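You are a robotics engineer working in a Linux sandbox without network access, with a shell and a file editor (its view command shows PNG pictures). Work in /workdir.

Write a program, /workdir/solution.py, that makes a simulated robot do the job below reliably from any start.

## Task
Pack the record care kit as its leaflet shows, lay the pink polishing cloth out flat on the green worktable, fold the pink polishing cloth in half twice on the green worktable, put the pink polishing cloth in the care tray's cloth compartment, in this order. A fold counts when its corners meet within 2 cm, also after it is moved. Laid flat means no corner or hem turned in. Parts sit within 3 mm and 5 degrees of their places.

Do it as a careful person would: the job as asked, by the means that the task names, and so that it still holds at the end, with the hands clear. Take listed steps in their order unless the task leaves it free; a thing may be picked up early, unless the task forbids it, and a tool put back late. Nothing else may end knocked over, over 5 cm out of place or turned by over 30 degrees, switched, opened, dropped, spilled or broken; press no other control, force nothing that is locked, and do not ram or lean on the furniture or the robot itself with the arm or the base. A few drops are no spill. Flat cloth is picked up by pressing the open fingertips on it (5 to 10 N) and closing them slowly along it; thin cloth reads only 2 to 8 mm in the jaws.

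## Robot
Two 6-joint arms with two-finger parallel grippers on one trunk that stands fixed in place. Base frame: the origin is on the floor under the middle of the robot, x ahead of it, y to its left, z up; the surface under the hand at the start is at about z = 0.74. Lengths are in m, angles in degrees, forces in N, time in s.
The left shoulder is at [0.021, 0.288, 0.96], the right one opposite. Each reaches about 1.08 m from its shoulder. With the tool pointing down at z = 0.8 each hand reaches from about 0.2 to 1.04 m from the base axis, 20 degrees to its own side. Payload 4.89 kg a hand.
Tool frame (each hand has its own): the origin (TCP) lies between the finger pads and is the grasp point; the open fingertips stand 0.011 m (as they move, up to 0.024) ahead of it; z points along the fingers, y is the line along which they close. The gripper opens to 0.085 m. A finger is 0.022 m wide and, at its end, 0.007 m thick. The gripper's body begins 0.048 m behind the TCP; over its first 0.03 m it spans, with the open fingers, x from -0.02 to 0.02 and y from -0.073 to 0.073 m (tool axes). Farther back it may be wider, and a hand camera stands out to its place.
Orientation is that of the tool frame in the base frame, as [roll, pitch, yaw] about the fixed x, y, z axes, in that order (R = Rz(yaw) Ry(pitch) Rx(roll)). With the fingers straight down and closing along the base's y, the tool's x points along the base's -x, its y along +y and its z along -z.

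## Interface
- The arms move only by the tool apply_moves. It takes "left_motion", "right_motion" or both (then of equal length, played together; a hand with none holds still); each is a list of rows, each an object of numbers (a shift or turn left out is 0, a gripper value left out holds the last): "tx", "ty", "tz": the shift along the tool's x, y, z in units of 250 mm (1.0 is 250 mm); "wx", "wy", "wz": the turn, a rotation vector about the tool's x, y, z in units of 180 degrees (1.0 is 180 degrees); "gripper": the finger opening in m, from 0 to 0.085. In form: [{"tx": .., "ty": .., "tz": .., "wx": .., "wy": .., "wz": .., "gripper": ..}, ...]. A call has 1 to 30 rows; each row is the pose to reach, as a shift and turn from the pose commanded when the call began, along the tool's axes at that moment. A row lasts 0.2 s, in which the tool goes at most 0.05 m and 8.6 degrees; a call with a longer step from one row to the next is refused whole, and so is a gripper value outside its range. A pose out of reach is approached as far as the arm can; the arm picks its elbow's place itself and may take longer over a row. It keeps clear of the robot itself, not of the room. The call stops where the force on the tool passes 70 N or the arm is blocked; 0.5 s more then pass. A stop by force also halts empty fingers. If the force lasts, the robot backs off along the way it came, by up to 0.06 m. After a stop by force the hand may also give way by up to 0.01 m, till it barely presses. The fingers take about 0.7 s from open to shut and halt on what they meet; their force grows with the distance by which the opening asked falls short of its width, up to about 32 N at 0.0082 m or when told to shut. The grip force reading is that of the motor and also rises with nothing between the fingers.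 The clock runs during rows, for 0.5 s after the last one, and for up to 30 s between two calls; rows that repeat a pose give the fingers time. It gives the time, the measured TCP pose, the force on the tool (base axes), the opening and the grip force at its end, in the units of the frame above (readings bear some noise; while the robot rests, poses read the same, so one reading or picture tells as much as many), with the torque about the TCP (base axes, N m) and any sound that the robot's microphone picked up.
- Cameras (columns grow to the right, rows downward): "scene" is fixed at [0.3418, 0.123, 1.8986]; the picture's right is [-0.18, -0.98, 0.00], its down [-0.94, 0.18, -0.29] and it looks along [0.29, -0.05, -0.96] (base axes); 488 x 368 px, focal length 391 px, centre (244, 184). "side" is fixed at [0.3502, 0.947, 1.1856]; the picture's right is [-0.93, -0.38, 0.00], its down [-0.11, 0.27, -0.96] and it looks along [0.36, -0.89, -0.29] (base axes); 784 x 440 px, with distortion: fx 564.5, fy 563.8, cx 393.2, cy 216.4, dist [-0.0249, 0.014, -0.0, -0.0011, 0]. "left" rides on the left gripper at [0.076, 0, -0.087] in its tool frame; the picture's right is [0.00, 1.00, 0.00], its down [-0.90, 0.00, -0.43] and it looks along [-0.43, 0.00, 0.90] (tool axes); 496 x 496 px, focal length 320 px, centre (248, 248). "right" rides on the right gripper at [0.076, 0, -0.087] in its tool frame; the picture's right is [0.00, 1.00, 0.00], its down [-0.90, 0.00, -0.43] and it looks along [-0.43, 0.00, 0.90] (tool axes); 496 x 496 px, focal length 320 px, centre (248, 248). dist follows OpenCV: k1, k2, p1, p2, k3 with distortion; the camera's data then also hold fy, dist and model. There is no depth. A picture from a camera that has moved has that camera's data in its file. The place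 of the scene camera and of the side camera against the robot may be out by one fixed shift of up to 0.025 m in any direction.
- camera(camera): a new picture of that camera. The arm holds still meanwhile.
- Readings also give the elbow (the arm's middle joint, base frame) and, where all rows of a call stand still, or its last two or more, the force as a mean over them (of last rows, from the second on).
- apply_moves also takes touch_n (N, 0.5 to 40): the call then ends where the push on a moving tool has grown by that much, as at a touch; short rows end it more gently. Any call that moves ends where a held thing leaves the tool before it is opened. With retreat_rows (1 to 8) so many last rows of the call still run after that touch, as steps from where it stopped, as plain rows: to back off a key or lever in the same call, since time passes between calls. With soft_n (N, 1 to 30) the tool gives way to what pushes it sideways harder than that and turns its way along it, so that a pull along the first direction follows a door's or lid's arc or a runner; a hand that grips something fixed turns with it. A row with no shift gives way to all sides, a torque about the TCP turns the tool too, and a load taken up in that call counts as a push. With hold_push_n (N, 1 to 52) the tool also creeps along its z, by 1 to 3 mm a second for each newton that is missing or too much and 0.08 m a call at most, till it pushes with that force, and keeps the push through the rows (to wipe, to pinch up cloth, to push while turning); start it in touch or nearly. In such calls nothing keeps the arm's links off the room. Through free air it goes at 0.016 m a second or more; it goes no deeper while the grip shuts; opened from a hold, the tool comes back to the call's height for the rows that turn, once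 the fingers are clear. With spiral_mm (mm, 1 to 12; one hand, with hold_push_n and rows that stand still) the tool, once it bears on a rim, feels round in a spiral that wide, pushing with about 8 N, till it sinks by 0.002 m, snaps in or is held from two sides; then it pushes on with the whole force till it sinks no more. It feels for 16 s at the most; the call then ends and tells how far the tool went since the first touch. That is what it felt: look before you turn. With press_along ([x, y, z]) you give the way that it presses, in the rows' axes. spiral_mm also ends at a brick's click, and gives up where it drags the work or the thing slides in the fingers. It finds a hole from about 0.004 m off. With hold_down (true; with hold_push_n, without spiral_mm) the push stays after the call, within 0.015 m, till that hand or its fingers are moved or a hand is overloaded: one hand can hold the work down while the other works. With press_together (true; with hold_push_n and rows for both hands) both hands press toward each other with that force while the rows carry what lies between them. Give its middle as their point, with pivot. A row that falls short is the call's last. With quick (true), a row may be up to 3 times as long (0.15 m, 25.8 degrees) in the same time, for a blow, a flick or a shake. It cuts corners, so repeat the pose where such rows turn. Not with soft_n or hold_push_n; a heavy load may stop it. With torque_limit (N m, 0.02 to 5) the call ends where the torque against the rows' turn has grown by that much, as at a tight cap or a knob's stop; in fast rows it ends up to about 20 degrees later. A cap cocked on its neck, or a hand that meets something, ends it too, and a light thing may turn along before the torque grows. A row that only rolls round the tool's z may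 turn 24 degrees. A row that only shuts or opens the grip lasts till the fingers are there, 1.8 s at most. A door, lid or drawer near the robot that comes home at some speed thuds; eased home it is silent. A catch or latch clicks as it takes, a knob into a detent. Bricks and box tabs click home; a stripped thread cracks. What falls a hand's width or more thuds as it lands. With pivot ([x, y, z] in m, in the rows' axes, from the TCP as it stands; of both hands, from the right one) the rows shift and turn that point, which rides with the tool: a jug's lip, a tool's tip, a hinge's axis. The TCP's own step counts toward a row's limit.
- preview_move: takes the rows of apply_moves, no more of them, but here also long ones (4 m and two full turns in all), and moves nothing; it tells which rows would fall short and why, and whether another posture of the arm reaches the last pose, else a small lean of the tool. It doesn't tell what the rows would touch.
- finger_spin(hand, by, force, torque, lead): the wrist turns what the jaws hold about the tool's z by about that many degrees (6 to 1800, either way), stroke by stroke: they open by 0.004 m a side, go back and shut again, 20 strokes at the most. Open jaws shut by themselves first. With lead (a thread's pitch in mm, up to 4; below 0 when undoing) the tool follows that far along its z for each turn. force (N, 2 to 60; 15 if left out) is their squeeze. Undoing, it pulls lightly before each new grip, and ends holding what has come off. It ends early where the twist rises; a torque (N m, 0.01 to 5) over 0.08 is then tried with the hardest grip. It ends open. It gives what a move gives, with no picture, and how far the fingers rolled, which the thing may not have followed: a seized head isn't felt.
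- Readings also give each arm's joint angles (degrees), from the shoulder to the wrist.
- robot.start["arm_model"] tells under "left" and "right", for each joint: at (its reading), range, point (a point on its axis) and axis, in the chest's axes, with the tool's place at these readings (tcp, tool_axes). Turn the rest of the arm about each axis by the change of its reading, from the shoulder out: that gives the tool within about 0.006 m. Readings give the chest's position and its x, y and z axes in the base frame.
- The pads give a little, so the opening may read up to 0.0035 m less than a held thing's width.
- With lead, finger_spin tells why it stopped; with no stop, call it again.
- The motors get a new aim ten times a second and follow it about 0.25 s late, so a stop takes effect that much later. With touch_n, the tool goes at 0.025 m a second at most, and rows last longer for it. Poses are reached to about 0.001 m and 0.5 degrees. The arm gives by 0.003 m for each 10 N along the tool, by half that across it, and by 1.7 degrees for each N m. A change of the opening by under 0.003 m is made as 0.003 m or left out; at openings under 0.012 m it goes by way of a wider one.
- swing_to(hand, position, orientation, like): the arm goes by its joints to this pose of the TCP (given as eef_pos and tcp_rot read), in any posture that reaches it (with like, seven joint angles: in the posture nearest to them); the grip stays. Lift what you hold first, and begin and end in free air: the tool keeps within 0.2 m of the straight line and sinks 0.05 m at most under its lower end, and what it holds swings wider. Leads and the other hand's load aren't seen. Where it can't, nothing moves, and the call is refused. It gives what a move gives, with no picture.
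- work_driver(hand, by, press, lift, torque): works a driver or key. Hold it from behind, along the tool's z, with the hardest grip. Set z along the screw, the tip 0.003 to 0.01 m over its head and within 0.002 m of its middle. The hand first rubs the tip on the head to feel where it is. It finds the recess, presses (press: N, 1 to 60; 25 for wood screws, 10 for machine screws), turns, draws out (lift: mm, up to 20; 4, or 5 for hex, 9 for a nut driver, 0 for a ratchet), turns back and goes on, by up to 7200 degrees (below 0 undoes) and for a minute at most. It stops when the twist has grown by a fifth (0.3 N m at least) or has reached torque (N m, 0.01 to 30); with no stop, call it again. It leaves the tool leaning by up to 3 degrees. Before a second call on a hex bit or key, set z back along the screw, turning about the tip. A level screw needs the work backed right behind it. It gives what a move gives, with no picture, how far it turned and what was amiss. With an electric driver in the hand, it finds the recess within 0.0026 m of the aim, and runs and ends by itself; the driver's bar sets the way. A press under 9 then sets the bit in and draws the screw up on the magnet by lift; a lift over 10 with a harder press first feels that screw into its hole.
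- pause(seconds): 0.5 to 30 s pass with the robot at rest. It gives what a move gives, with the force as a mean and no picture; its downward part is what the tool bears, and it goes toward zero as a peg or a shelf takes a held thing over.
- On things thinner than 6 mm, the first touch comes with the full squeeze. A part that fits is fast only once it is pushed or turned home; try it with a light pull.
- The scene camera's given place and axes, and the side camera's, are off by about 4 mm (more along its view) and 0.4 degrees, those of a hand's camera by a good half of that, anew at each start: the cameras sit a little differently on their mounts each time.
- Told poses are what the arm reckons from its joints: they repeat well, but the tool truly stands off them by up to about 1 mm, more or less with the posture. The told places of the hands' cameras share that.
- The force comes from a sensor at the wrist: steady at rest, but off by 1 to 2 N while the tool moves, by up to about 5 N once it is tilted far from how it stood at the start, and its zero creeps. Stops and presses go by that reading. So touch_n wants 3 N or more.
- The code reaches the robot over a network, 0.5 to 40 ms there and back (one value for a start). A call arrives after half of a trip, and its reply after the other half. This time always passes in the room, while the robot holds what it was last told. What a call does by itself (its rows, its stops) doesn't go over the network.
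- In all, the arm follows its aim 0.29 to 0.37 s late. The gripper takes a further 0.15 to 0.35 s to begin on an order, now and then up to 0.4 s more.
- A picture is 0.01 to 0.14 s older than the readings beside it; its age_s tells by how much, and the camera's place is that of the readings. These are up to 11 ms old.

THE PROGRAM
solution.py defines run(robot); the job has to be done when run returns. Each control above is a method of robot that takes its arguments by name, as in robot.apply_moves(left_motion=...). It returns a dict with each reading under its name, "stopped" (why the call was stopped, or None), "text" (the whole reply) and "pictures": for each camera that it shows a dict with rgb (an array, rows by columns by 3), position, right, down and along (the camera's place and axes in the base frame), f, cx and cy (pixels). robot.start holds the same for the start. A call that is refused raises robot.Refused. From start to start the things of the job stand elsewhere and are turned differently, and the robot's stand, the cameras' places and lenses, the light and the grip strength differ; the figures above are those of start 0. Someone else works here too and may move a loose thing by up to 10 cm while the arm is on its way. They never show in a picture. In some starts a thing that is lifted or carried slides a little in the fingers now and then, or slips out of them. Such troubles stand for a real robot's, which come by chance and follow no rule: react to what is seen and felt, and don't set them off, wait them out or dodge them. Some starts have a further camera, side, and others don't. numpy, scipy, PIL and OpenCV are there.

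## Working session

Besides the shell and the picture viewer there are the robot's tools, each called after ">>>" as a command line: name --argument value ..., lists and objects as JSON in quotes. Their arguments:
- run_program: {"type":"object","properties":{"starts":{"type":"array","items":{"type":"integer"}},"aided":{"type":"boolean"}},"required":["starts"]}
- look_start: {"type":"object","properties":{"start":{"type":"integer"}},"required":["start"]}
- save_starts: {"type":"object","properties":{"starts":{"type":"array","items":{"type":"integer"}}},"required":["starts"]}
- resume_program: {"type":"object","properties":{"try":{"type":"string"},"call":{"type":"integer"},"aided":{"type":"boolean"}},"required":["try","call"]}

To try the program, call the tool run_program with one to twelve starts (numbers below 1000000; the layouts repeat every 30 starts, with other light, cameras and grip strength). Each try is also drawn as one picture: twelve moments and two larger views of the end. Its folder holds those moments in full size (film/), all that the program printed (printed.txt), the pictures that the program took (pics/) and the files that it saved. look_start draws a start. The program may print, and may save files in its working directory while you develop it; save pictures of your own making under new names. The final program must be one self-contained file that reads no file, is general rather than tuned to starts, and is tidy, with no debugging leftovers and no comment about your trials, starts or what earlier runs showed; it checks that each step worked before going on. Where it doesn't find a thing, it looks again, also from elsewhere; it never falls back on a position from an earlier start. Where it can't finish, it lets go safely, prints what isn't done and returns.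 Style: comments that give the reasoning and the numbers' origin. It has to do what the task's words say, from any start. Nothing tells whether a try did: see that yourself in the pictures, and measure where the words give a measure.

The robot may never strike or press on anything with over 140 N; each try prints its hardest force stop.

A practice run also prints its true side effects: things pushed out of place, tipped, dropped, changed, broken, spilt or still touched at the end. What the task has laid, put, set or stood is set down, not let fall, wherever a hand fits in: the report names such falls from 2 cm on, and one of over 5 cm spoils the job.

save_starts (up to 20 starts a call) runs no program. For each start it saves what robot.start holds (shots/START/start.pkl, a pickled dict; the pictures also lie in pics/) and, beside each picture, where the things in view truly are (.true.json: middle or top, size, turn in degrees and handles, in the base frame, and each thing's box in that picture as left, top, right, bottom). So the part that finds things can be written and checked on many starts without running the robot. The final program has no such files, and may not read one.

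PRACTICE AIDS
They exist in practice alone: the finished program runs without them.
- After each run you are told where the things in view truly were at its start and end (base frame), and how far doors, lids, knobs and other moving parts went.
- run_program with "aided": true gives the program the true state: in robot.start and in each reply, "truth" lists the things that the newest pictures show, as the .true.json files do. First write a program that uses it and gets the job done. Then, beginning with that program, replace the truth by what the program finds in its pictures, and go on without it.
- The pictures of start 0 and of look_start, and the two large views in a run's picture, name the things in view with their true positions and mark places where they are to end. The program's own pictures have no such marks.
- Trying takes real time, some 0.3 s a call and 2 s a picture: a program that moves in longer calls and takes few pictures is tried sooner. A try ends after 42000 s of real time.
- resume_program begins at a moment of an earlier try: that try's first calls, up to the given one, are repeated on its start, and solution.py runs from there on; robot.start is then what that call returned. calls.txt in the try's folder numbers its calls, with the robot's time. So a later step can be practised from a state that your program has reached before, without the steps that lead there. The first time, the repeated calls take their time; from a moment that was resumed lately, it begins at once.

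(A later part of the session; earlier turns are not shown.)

```bash
cd /workdir; cat src/66_fold.py src/90_run.py
```

```text
# ------------------------------------------------------------------------------------------------
# Folding and stowing the cloth
# ------------------------------------------------------------------------------------------------

FOLD_OPENINGS = (0.046, 0.054, 0.040)   # narrower jaws raise no pleat, much wider ones a flat-topped one
STRIP_HEADING = 15                      # nearer to straight ahead, the two wrists would meet
HALF_HANG = 0.113                       # how far half the cloth hangs below the fingertips, less the pleat
LEAD = 30                               # the hands' lean into the way they go as they lay a fold down
END_PINCHES = ((0.015, 0.064), (0.021, 0.076))
STOW_REACH = 0.070                      # the held corner ends this far along the compartment's diagonal
STOW_DRAG = 0.085
FOLD_TRIES = 5


def lies_folded(cloth, length):
    """Whether the outline is that of a neat fold, half the cloth's side wide and that long.

    A fold's bulge and the blur add some 5 mm to each span; layers that miss each other add their offset.
    """
    excess = cloth.spans() - [CLOTH_SIDE / 2, length]
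    return (excess.min() > -0.015 and excess.max() < 0.018 and cloth.sides().min() > CLOTH_SIDE / 2 - 0.018
            and cloth.area > 0.9 * length * CLOTH_SIDE / 2)


class Folder(Flattener):
    """Folds the flat cloth twice and lays it into the tray."""

    def lay_doubled(self, heading, new_heading, way, end, drag):
        """Lift the cloth by the two ends of the fold to be, turn it, and lay it down with that fold at `end`.

        Its halves hang alike, so their corners meet without being aimed at. They flare by some 25 mm, which
        the lean and the drag take out of the half that comes to lie underneath.
        """
        tips = np.array([self.tip(hand)[:2] for hand in HANDS])
        middle, start, tracks = tips.mean(0), end - (HALF_HANG + drag) * way, {}
        for hand, side in SIDES.items():
            tracks[hand] = []
            for share in np.linspace(0, 1, 6):
                turn = share * (new_heading - heading)
                point = middle + share * (start - middle) + side[1] * dist(*tips) / 2 * toward(heading + turn)
                tracks[hand].append(self.reaching(hand, level(point, TABLE_Z + HALF_HANG + 0.022),
                                                  self.yaw(hand) + turn, self.lean(hand) + share * LEAD * way))
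        self.place = end - 0.06 * way
        if self.arms.move(step=0.03, settle=2, **tracks):
            self.drape(HANDS, way, HALF_HANG, drag, LEAD)

    def fold_once(self, cloth):
        """Double the cloth from the middles of its side hems, into a strip that points at the robot."""
        outs = {hand: cloth.axis(side) for hand, side in SIDES.items()}
        heading, way = bearing(outs["left"]), toward(STRIP_HEADING - 90)
        points = {hand: cloth.edge(out) - 0.010 * out for hand, out in outs.items()}
        if self.take(**{hand: self.pinches(hand, heading, [(points[hand], opening) for opening in FOLD_OPENINGS])
                        for hand in HANDS}):
            self.lay_doubled(heading, STRIP_HEADING, way, self.spot + 0.05 * way, drag=0.075)
        self.let_go(*HANDS)

    def fold_twice(self, cloth):
        """Double the strip from the middles of its long sides: its fold on the right, its hems on the left.

        The pads overhang the edges, so that both layers rise. The right hand leans off to leave the wrists room.
        """
        out = cloth.axis(LEFT)
        heading, way = bearing(out), left_of(out)
        hems, fold = cloth.edge(out) - 0.005 * out, cloth.edge(-out) + 0.009 * out
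        left = self.pinches("left", heading - 180, [(hems, opening) for opening in FOLD_OPENINGS])
        right = self.pinches("right", heading, [(fold, opening) for opening in FOLD_OPENINGS], -5 * out)
        if self.take(firmly=True, left=left, right=right):
            self.lay_doubled(heading, heading, way, self.spot + 0.075 * way, drag=0.125)
        self.let_go(*HANDS)

    def plan_stowing(self, tip, out):
        """A hand, its pinches, its yaw and its turn, and the way along which it lays the cloth into the tray."""
        # The cloth comes in over one of the tray's outer corners, where it brushes no part.
        ways = sorted(toward(bearing(self.bench.tray[:2, 0]) + np.array([-45, 45])).T, key=lambda way: -way @ out)
        for hand, way in itertools.product(("right", "left"), ways):
            turn, end = wrap(bearing(way) - bearing(out)), self.bay + STOW_REACH * way
            for yaw in self.yaws_for(hand, tip, bearing(-out), end, turn):
                pinches = self.pinches(hand, yaw, [(tip - depth * out, opening) for depth, opening in END_PINCHES])
                if pinches and self.is_clear(hand, with_tip(level(end, POCKET_FLOOR + 0.008), yaw + turn), 0.045):
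                    return hand, pinches, yaw, turn, way
        return None

    @property
    def bay(self):
        return apply(self.bench.tray, [CLOTH_BAY[0], 0, 0])[:2]

    def stow(self, cloth):
        """Take the folded cloth by the corner where both folds meet, and trail it into the tray.

        All four layers are joined there, so none can stay behind, and the loose corners come to lie flat.
        """
        out = -unit(cloth.axis(AHEAD) + cloth.axis(LEFT))
        tip = cloth.quad()[(cloth.quad() @ out).argmax()]
        plan = self.plan_stowing(tip, out)
        if plan is None:
            return
        hand, pinches, yaw, turn, way = plan
        if self.take(**{hand: pinches}):
            # It hangs 0.165 m below the fingertips, and is carried high enough to pass the tall bottle.
            start = self.bay + (STOW_REACH - 0.165 - STOW_DRAG) * way
            path = [self.reaching(hand, level(tip - 0.04 * out, TABLE_Z + 0.29), yaw),
                    self.reaching(hand, level(start, TABLE_Z + 0.29), yaw + turn),
                    self.reaching(hand, level(start, POCKET_FLOOR + 0.18), yaw + turn)]
            if (self.arms.move(step=0.03, settle=2, **{hand: path})
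                    and self.drape([hand], way, 0.165, STOW_DRAG, ground=POCKET_FLOOR, low=0.008)):
                self.unpinch([hand], 0.045)
                self.place = self.bay
        self.let_go(hand)

    def fold(self, cloth):
        """Fold the flat cloth twice; returns its outline, or None if a fold isn't neat."""
        for step, length, z in ((self.fold_once, CLOTH_SIDE, 0.002), (self.fold_twice, CLOTH_SIDE / 2, 0.004)):
            before = cloth.area
            for _ in range(3):
                step(cloth)
                cloth = self.see((0.34, 0.42, 0.48), TABLE_Z + z)
                if cloth.area < 0.95 * before:      # else the hands missed it, and it lies as it did
                    break
            if not lies_folded(cloth, length):
                return None
        return cloth

    def put_away(self, cloth):
        """Stow the folded cloth, and tell whether it then lies in its compartment, still folded."""
        for _ in range(3):
            self.bench.track_tray([self.view_of(self.bench.tray[:2, 3], 0.36)])
            self.stow(cloth)
            cloth = self.see((0.30, 0.40), POCKET_FLOOR + 0.004)
            if self.ground_at(cloth.middle) > TABLE_Z:
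                break
            cloth = Outline.find(cloth.view, TABLE_Z + 0.004)
            if not lies_folded(cloth, CLOTH_SIDE / 2):
                return False
        self.bench.track_tray([self.view_of(self.bench.tray[:2, 3], 0.36)])
        points = apply(inverse(self.bench.tray), np.insert(cloth.points, 2, 0, axis=1)) - [CLOTH_BAY[0], 0, 0]
        return outside(CLOTH_BAY[1], points).max() < 0.002 and lies_folded(cloth, CLOTH_SIDE / 2)

    def finish(self):
        """Lay flat, fold and stow; whatever goes amiss on the way, the cloth is laid flat again."""
        self.survey()
        for _ in range(FOLD_TRIES):
            cloth = self.fold(self.lay_flat())
            if cloth and self.put_away(cloth):
                return
        raise GiveUp("the cloth does not lie neatly folded in its compartment")


# ------------------------------------------------------------------------------------------------
# The job
# ------------------------------------------------------------------------------------------------

def stand_clear(packer, folder):
    """Set down whatever is held, and take both hands up."""
    if packer.part is not None and packer.holding():
        try:
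            packer.set_down()
        except GiveUp:
            # With no free place for it, the part goes down where the hand is.
            packer.arms.move(right=at_height(packer.arms.aim["right"], TABLE_Z), step=0.005, options={"touch_n": 4})
            packer.let_go(packer.width + RELEASE)
    holding = [hand for hand in HANDS if folder.holds(hand)]
    if holding and folder.bare is not None:
        folder.let_go(*holding)
    folder.rise()


def run(robot):
    bench = Bench(robot)
    packer, folder = Packer(bench), Folder(bench)
    undone = ["packing the kit", "laying the cloth flat, folding it and stowing it"]
    try:
        bench.take_stock()
        packer.pack_all()
        undone.pop(0)
        folder.finish()
        undone = ["the last check of the kit"]
        packer.pack_all()
        print("The kit is packed, and the cloth lies folded twice in its compartment.")
    except (GiveUp, robot.Refused) as trouble:
        print(f"Stopped, because {trouble}. Not done: {'; '.join(undone)}.")
    stand_clear(packer, folder)
```

```bash
cd /workdir; sed -n '/def plan_stowing/,/def finish/p' src_v046/66_fold.py; grep -n "STOW\|END_PINCH" src_v046/66_fold.py | head; echo ------; cat dev/c0.py; echo ------; cat dev/c3.py; echo -----; cat dev/c2.py; cat dev/build.sh
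```

```text
    def plan_stowing(self, tip, out):
        """A hand, its pinches, its yaw and its turn, and the way along which it lays the cloth into the tray."""
        ways = sorted(toward(bearing(self.bench.tray[:2, 0]) + 45 + 90 * np.arange(4)).T, key=lambda way: -way @ out)
        for hand, way in itertools.product(("right", "left"), ways):
            turn, end = wrap(bearing(way) - bearing(out)), self.bay + STOW_REACH * way
            for yaw in self.yaws_for(hand, tip, bearing(-out), end, turn):
                pinches = self.pinches(hand, yaw, [(tip - depth * out, opening) for depth, opening in END_PINCHES])
                if pinches and self.is_clear(hand, with_tip(level(end, POCKET_FLOOR + 0.008), yaw + turn), 0.045):
                    return hand, pinches, yaw, turn, way
        return None

    @property
    def bay(self):
        return apply(self.bench.tray, [CLOTH_BAY[0], 0, 0])[:2]

    def stow(self, cloth):
        """Take the folded cloth astride its four loose corners, which can't part then, and lay it into the tray."""
        out = unit(cloth.axis(AHEAD) + cloth.axis(LEFT))
        tip = cloth.quad()[(cloth.quad() @ out).argmax()]
        plan = self.plan_stowing(tip, out)
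        if plan is None:
            return
        hand, pinches, yaw, turn, way = plan
        if self.take(**{hand: pinches}):
            # The corners rise on an arc about the far corner, so that the layers don't slide on one another.
            path = [self.reaching(hand, level(tip - back * out, TABLE_Z + z), yaw)
                    for back, z in ((0.03, 0.06), (0.08, 0.14), (0.10, 0.23))]
            start = self.bay + (STOW_REACH - 0.19) * way
            path += [self.reaching(hand, level(start, z), yaw + turn) for z in (TABLE_Z + 0.23, POCKET_FLOOR + 0.19)]
            if (self.arms.move(step=0.03, settle=2, **{hand: path})
                    and self.drape([hand], way, 0.165, 0.025, ground=POCKET_FLOOR, low=0.008)):
                self.unpinch([hand], 0.045)
                self.place = self.bay
        self.let_go(hand)

    def fold(self, cloth):
        """Fold the flat cloth twice; returns its outline, or None if a fold isn't neat."""
        for step, length, z in ((self.fold_once, CLOTH_SIDE, 0.002), (self.fold_twice, CLOTH_SIDE / 2, 0.004)):
            before = cloth.area
            for _ in range(3):
                step(cloth)
                cloth = self.see((0.34, 0.42, 0.48), TABLE_Z + z)
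                if cloth.area < 0.95 * before:      # else the hands missed it, and it lies as it did
                    break
            if not lies_folded(cloth, length):
                return None
        return cloth

    def put_away(self, cloth):
        """Stow the folded cloth, and tell whether it then lies in its compartment, still folded."""
        for _ in range(3):
            self.bench.track_tray([self.view_of(self.bench.tray[:2, 3], 0.36)])
            self.stow(cloth)
            cloth = self.see((0.30, 0.40), POCKET_FLOOR + 0.004)
            if self.ground_at(cloth.middle) > TABLE_Z:
                break
            cloth = Outline.find(cloth.view, TABLE_Z + 0.004)
            if not lies_folded(cloth, CLOTH_SIDE / 2):
                return False
        self.bench.track_tray([self.view_of(self.bench.tray[:2, 3], 0.36)])
        points = apply(inverse(self.bench.tray), np.insert(cloth.points, 2, 0, axis=1)) - [CLOTH_BAY[0], 0, 0]
        return outside(CLOTH_BAY[1], points).max() < 0.002 and lies_folded(cloth, CLOTH_SIDE / 2)

    def finish(self):
7:END_PINCHES = ((0.015, 0.064), (0.021, 0.076))
8:STOW_REACH = 0.070                      # the held corners end this far along the compartment's diagonal
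68:            turn, end = wrap(bearing(way) - bearing(out)), self.bay + STOW_REACH * way
70:                pinches = self.pinches(hand, yaw, [(tip - depth * out, opening) for depth, opening in END_PINCHES])
91:            start = self.bay + (STOW_REACH - 0.19) * way
------
def truth(tag):
    t = TRUTH.get('pink polishing cloth')
    if not t: return np.zeros((4, 3))
    C = np.array(t['own_corners']); d = lambda i, j: '%.0f' % (1000 * dist(C[i], C[j]))
    log('CLOTH', tag, *['%.0f,%.0f,%.0f' % tuple((c - [0, 0, TABLE_Z]) * 1000) for c in C], 'open', t['lies_open'], 'top %.0f' % (1000 * (t['top_z'] - TABLE_Z)), 'd', d(0, 1), d(1, 2), d(2, 3), d(3, 0), 'x', d(0, 2), d(1, 3)); LAST[:] = C; return C
LAST = np.zeros((4, 3))
def who(tip):
    d = dist(LAST[:, :2], tip); return '*%d' % d.argmin() if d.min() < 0.015 else '-'
_see = ClothHands.see
def see(self, *a, **k):
    o = _see(self, *a, **k); C = truth('see'); q = o.quad()
    log('  OUT sides', (dist(q, np.roll(q, -1, 0)) * 1000).round(), 'span', (1000 * o.spans()).round(), 'area %.3f' % (o.area / CLOTH_SIDE ** 2), 'FLAT' * bool(lies_flat(o)), o.real.all(), *['%.0f,%.0f:%.2f%s' % (*c.tip * 1000, c.chance, who(c.tip)) for c in sorted(o.corners(), key=lambda c: -c.chance)[:5]])
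    return o
ClothHands.see = see
_lg = ClothHands.let_go
def lg(self, *hands, **kw):
    SPY[0].camera('scene'); truth('letgo'); _lg(self, *hands, **kw)
ClothHands.let_go = lg
_dr = ClothHands.drape
def dr(self, hands, *a, **kw):
    SPY[0].camera('side' if 'side' in SPY[0].start.get('pictures', {'side': 1}) else 'scene'); truth('hanging')
    log('  GRIP', *['%s:%s/%.0f' % (h[0], dist(LAST, self.tip(h)).argmin(), 1000 * dist(LAST, self.tip(h)).min()) for h in hands], '%.0f' % (1000 * dist(*map(self.tip, HANDS))), a[0])
    return _dr(self, hands, *a, **kw)
ClothHands.drape = dr
_pi = ClothHands.close
def pi(self, hands, firmly):
    g = {h: self.arms.gap(h) for h in hands}; _pi(self, hands, firmly)
    if firmly and self.holds(*HANDS):
        SPY[0].camera('left'); truth('taken'); self.lift(HANDS, 0.02); SPY[0].camera('left')
    log('  PINCH', *['%s %.0f,%.0f g%.0f lean%.0f -> %.1f;' % (h[0], *self.tip(h)[:2] * 1000, g[h] * 1000, np.hypot(*self.lean(h)), 1000 * self.arms.gap(h)) for h in hands])
ClothHands.close = pi
_su = ClothHands.survey
def su(self):
    _su(self); log('SPOT', self.spot, self.far_x, TRUTH.get('green worktable', {}).get('top'))
ClothHands.survey = su
trace(Flattener, 'smooth', 'spread', 'pull', 'draw', 'lay_flat', enter=True); trace(Folder, 'fold_once', 'fold_twice', 'stow', 'put_away', enter=True); trace(ClothHands, 'take', 'drape')

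def prepare(robot):
    """Stock, the two parts left of the board, survey."""
    r = Spy(robot); SPY.append(r); bench = Bench(r)
    bench.take_stock(); _pickle.dump((bench.mount, bench.tray), open('mount.pkl', 'wb'))
    if not _os.environ.get('NOPACK'):
        packer = Packer(bench)
        for part in [p for p in KIT if TN[p.name].startswith(('silver', 'blue'))]:
            for k in range(1, 5):
                if part not in bench.packed and (part not in bench.loose or part.middle(bench.loose[part])[1] > bench.tray[1, 3] + 0.12 or k > 1): packer.pack(part, k)
    f = Folder(bench); f.survey(); return r, f
def variant(n, salt=0):
    import zlib
    return zlib.crc32(repr((salt, SPY[0].start['pictures']['scene']['rgb'][::40, ::40].sum())).encode()) % n
def guarded(body):
    def run(robot):
        try: body(*prepare(robot)); log('DONE')
        except GiveUp as e: log('GIVEUP', e)
        except Exception:
            import traceback; log('CRASH', traceback.format_exc())
        SPY[0].camera('scene'); truth('end')
    return run
def cheat():
    """Corner chances and pairs from the truth."""
    def worth(self, c): return (1.0 if dist(LAST[:, :2], c.tip).min() < 0.009 else 0.3 if who(c.tip) != '-' else 0.05) * c.chance * 0.4 ** sum(dist(c.tip, p) < 0.04 for p in self.tried)
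    Flattener.worth = worth
    old = Flattener.pairs
    def pairs(self, cloth, corners):
        odd = lambda a, b: (dist(LAST[:, :2], a.tip).argmin() - dist(LAST[:, :2], b.tip).argmin()) % 2
        return sorted([(w * (1 if odd(a, b) else 0.05), a, b) for w, a, b in old(self, cloth, corners)], key=lambda e: -e[0])
    Flattener.pairs = pairs
LIMIT = [4800]
_see2 = ClothHands.see
def see2(self, *a, **k):
    if _time.time() - SPY[0].t0 > LIMIT[0] and SPY[0].tag.startswith('lay_flat'):
        _see2(self, *a, **k); raise GiveUp('dev time')
    return _see2(self, *a, **k)
ClothHands.see = see2
------
LIMIT[0] = 2700
def body(r, f):
    global STOW_DRAG, END_PINCHES
    v = variant(4)
    STOW_DRAG = (0.085, 0.030)[v % 2]
    END_PINCHES = (((0.015, 0.064), (0.024, 0.056)), ((0.024, 0.056), (0.015, 0.064)))[v // 2]
    log('VAR', STOW_DRAG, END_PINCHES[0])
    cloth = f.fold(f.lay_flat())
    if not cloth: raise GiveUp('fold')
    if not f.put_away(cloth): raise GiveUp('stow')
run = guarded(body)
-----
def body(r, f):
    f.survey = lambda: None
    f.finish()
run = guarded(body)
#!/bin/bash
cd /workdir; cat $(ls src/*.py | grep -v 90_run) dev/shim.py dev/trace.py "$@" > solution.py
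```

```bash
cd /workdir; cat dev/ov.sh dev/cl.sh dev/fl.sh; cat dev/shim.py | head -120; ls runs 2>/dev/null | tail -5; ls; dev/ov.sh 049; dev/ov.sh 046
```

```text
#!/bin/bash
# ov.sh PREFIX: one line a start
for d in $(ls -d /workdir/runs/$1_start* | sort -V); do echo -n "${d##*start}: "; sed -n '/^SPOT/,$p' $d/log.txt | grep -E "^CLOTH (see)|^> (smooth|spread|pull|roll|wipe|fold|stow)|GIVEUP|CRASH|^DONE" | python3 -c "
import sys,re
o=[];last=''
for l in sys.stdin:
    w=l.split()
    if w[0]=='CLOTH':
        d=[int(x) for x in w[11:15]+w[16:18]]; s='%s/%s'%(w[7].lstrip('0'),w[9])
        if last=='fold_once': s+='(%d,%d)'%min((d[0],d[2]),(d[1],d[3]),key=sum)
        if last in('fold_twice','stow'): s+='(%d)'%max(d)
        o.append(s)
    elif w[0]=='>': last=w[1]; o.append({'fold_once':'F1','fold_twice':'F2','roll_out':'roll','wipe':'w'}.get(w[1],w[1]))
    else: o.append(l.strip()[:50])
print(' '.join(o))"; done
#!/bin/bash
# cl.sh RUN [from,to] [width]: the cloth story
grep -E "^SPOT|^CLOTH (see|end)|OUT|^> (smooth|spread|pull|fold|stow|draw)|^< drape.*False|^< (lay_flat|put_away)|PINCH|GRIP|^DONE|STAYED|GIVEUP|CRASH|Error|OVERS|stopped" /workdir/runs/$1/log.txt | sed -n '/^SPOT/,$p' | grep -v "'touch_n': 3" | sed "s/real [0-9/]* //; s/ the commanded pose.*//; s/('[lr]'.*//; s/{left,right},{left,right},//; s/^CLOTH //" | cut -c1-${3:-170} | sed -n "${2:-1,60}p"
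#!/bin/bash
# fl.sh RUN: the fold story
grep -E "^CLOTH (see|hanging|before|after|end|wiped|taken)|OUT|^> |PINCH|FOLDED|VAR|stopped|SHORT|GIVEUP|CRASH|Error|DONE|^< (drape|take).*False" /workdir/runs/$1/log.txt | sed -E "s/real [0-9]+\///; s/; the commanded pose.*//; s/\('[lr]'.*//; s/^CLOTH //; s/ (True|False) [0-9]+,[0-9-]+:.*//" | cut -c1-150

# ---- development shim (not part of the final program)
import time as _time, pickle as _pickle, os as _os
np.set_printoptions(precision=4, suppress=True, linewidth=220)
_log = open('log.txt', 'w', buffering=1)
def log(*a): print(*a, file=_log)
TRUTH = {}
class Spy:
    """Wraps the robot: logs calls, keeps the truth, saves pictures with their data."""
    def __init__(s, robot):
        s._r = robot; s.Refused = robot.Refused; s.n = 0; s.t0 = _time.time(); s.tag = ''
        s.start = dict(robot.start); s.note(robot.start); s.last = s.start; s.calls = 0
        if 'left_eef_pos' not in s.start:
            s.start.update(robot.pause(seconds=0.5))
        if 'arm_model' not in s.start:
            s.start['arm_model'] = {'left': {'point': [[0.06, 0.42, 0]]}, 'right': {'point': [[0.06, -0.42, 0]]}}
        s.meta = []
    def note(s, r):
        for t in r.get('truth', []) or []: TRUTH[t['name']] = t
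    def camera(s, camera):
        r = s._r.camera(camera=camera); s.note(r); s.calls += 1
        p = r['pictures'][camera]; s.n += 1
        _pickle.dump(dict(pic={k: (cv2.imencode('.png', v)[1] if k == 'rgb' else v) for k, v in p.items()}, camera=camera, truth=r.get('truth'), all=dict(TRUTH), tag=s.tag,
                          last={k: v for k, v in s.last.items() if k not in ('pictures', 'truth', 'text')}), open('v%03d.pkl' % s.n, 'wb'))
        log(' [%d] pic v%03d' % (s.calls, s.n), camera, s.tag)
        return r
    def preview_move(s, **kw):
        r = s._r.preview_move(**kw); s.calls += 1
        if any('fall short' in k for k in r): log(' [%d] preview' % s.calls, r['text'].replace('\n', ' | ')[:300])
        return r
    def __getattr__(s, name):
        f = getattr(s._r, name)
        def call(**kw):
            t0 = _time.time(); r = f(**kw); s.last = r; s.calls += 1
            hs = [h for h in HANDS if h + '_motion' in kw] or HANDS
            n = len(kw.get(hs[0] + '_motion', []))
            log(' [%d]' % s.calls, name[:5], n, {k: v for k, v in kw.items() if 'motion' not in k} or '', 'real %.0f/%.0f' % (_time.time() - t0, _time.time() - s.t0), 't', r.get('time'), r['stopped'] or '',
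                *[(h[0], r[h + '_eef_pos'], r[h + '_tcp_rot'], r[h + '_ft_force'], r[h + '_finger_gap']) for h in hs],
                *[l for l in r['text'].split('\n') if not l.startswith(('time', 'left', 'right', 'chest', 'truth'))])
            return r
        return call
049_start53
050_start38
051_start38
052_start38
mock
__pycache__
dev
log.txt
pics
runs
shots
solution.py
src
src_v034
src_v035
src_v037
src_v040
src_v046
start0
t1.py
t2.py
30: .26/53 pull .3/38 spread .42/45 pull .79/24 spread .82/31 spread .97/15 smooth .98/14 F1 .51/17(10,9) F2 .29/29(73) GIVEUP fold
32: .3/61 pull .51/40 spread .76/38 spread .94/20 smooth 1.0/8 F1 .52/11(2,4) F2 .27/14(13) stow .27/43(38) GIVEUP stow
34: .36/64 pull .82/22 spread .95/18 smooth .98/6 F1 .52/14(4,2) F2 .27/18(13) stow .26/50(60) GIVEUP stow
36: .33/56 pull .7/42 spread .86/25 smooth .99/9 F1 .52/6(6,2) F2 .27/14(9) stow .28/48(56) GIVEUP stow
38: .33/57 pull .81/31 spread .96/20 smooth 1.0/12 spread .96/20 smooth 1.0/15 spread .99/18 smooth .98/12 spread .98/13 smooth 1.0/10 spread .96/16 smooth .99/10 pull .44/43 spread .33/51 pull .54/37 spread .67/31 GIVEUP dev time
40: .25/56 pull .35/39 spread .4/39 pull .5/59 spread .7/32 spread .91/25 smooth .93/26 spread .95/20 smooth .98/12 F1 .51/20(3,18) F2 .27/22(21) stow .22/51(26) GIVEUP stow
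42: .3/64 pull .34/38 spread .45/43 pull .47/36 spread .48/37 pull .28/38 pull .51/32 spread .69/32 spread .74/31 spread .84/35 smooth .91/29 spread .77/32 GIVEUP dev time
43: .33/59 pull .96/16 spread .95/18 smooth .99/13 spread .89/28 smooth .97/13 spread .96/17 smooth .99/14 spread .97/17 smooth .98/14 spread .85/27 smooth .97/16 spread .94/15 pull pull .58/35 spread .33/37 GIVEUP dev time
46: .28/61 pull .53/46 spread .79/34 pull .46/39 spread .86/28 smooth .93/11 spread .9/22 smooth 1.0/10 F1 .52/10(5,5) F2 .3/26(57) GIVEUP fold
47: .33/63 pull .39/43 spread .47/38 pull .67/31 spread .86/32 smooth .94/17 spread .92/18 smooth .93/18 spread .9/23 smooth .96/18 spread .92/29 smooth .98/15 spread .94/23 smooth .98/20 spread .83/32 GIVEUP dev time
50: .31/64 pull .8/21 spread .46/43 spread .84/32 smooth .92/29 spread .92/24 smooth 1.0/18 F1 .52/17(14,7) F2 .28/21(35) GIVEUP fold
53: .3/67 pull .79/26 spread .87/30 smooth .94/19 spread .92/17 smooth .94/11 spread .94/20 smooth .98/14 spread .99/16 F1 .55/17(37,18) GIVEUP fold
1: .32/56 pull .81/21 spread .94/17 spread .97/15 F1 .52/13(8,4) F2 .29/29(59) .29/29(59) pull .27/37 spread .46/26 pull .36/33 spread .66/42 spread .92/17 spread .89/28 spread .93/17 spread .93/22 spread .92/17 spread .95/17 spread .92/17 spread .92/17 spread .94/18 GIVEUP dev time
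3: .32/61 pull .76/23 spread .93/17 spread .95/20 spread .86/30 spread .92/26 spread .92/21 spread .96/21 spread 1.0/11 F1 .53/12(6,4) F2 .27/30(37) stow .24/43(36) DONE
5: .32/62 pull .94/21 spread .96/18 spread .91/27 spread .97/17 spread .93/26 spread .97/16 spread .96/19 spread .98/17 F1 .52/10(3,2) F2 .27/15(12) stow .24/46(14) DONE
7: .28/50 pull .83/24 spread .99/11 F1 .52/12(7,6) F2 .29/29(49) .29/29(49) pull .3/31 spread .26/47 pull .35/49 spread .37/50 pull .28/50 spread .39/38 pull .36/35 spread .43/30 pull .48/36 spread .24/48 pull .26/50 pull .24/43 spread .24/53 pull .42/48 GIVEUP dev time
9: .31/62 pull .82/21 spread .91/20 spread .91/28 spread .99/9 F1 .52/12(3,2) F2 .27/16(13) stow .26/40(25) DONE
12: .3/64 pull .34/37 spread .44/31 pull .49/36 spread .7/37 spread .96/16 spread .94/16 spread .95/14 pull .51/28 spread .51/28 spread .51/28 spread .51/28 spread .51/28 spread .51/28 spread .51/28 spread .51/28 spread .51/28 spread .51/28 spread .51/28 spread .51/28 spread .51/28 spread .51/28 spread .51/28 spread .51/28 spread GIVEUP the cloth could not be laid flat
15: .3/57 pull .8/18 spread .98/18 spread .95/19 spread .93/30 spread .95/17 spread .92/28 spread .93/21 spread .92/28 spread .92/23 spread .93/25 spread .92/23 spread .95/18 spread .91/27 spread .98/15 F1 .52/12(5,5) F2 .29/27(46) .29/27(46) pull .29/31 spread .51/29 pull .42/47 spread .73/33 GIVEUP dev time
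18: .34/61 pull .83/32 spread .9/24 spread .97/18 F1 .51/15(14,3) F2 .26/27(27) stow .24/51(61) .24/51(61) pull pull pull pull pull pull .28/36 spread .34/34 pull .4/31 spread .42/40 pull .37/50 spread .61/37 spread .68/41 spread .68/40 spread .88/22 spread .82/31 pull .52/34 spread .43/44 GIVEUP dev time
21: .31/64 pull .81/21 spread .97/17 F1 .52/11(3,4) F2 .29/27(42) .29/27(42) pull .25/34 spread .22/51 pull .27/41 spread .33/41 pull .47/48 spread .45/43 pull .51/39 spread .53/32 spread .56/40 spread .82/24 spread .86/27 spread .86/22 GIVEUP dev time
24: .28/66 pull .76/22 spread .97/21 spread .9/30 spread .88/30 spread .96/13 spread .95/24 spread .97/17 F1 .51/12(2,3) F2 .26/19(20) stow .28/52(86) .28/52(86) pull .54/41 spread .41/41 pull .42/44 spread .65/30 spread .8/26 spread .82/27 spread .77/28 spread .29/48 GIVEUP dev time
27: .32/62 pull .81/21 spread .91/21 spread 1.0/11 F1 .52/12(8,4) F2 .27/23(26) stow .29/58(193) .29/58(193) pull pull pull pull pull pull pull .25/50 spread .27/42 pull .27/39 spread .43/42 pull .58/38 spread .54/38 spread .54/38 spread .5/39 spread .5/39 spread .39/43 pull .57/33 spread .84/30 spread .8/28 GIVEUP dev time
28: .35/55 pull .74/35 spread .7/31 spread .7/31 spread .7/31 pull .79/29 spread .92/20 spread .98/12 F1 .52/13(4,4) F2 .27/23(24) stow .26/64(152) .26/64(152) pull pull pull .24/51 pull .43/37 spread .54/38 spread .81/31 spread .71/37 spread .74/30 spread .8/24 spread .79/33 spread .84/28 spread .89/23 GIVEUP dev time
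```

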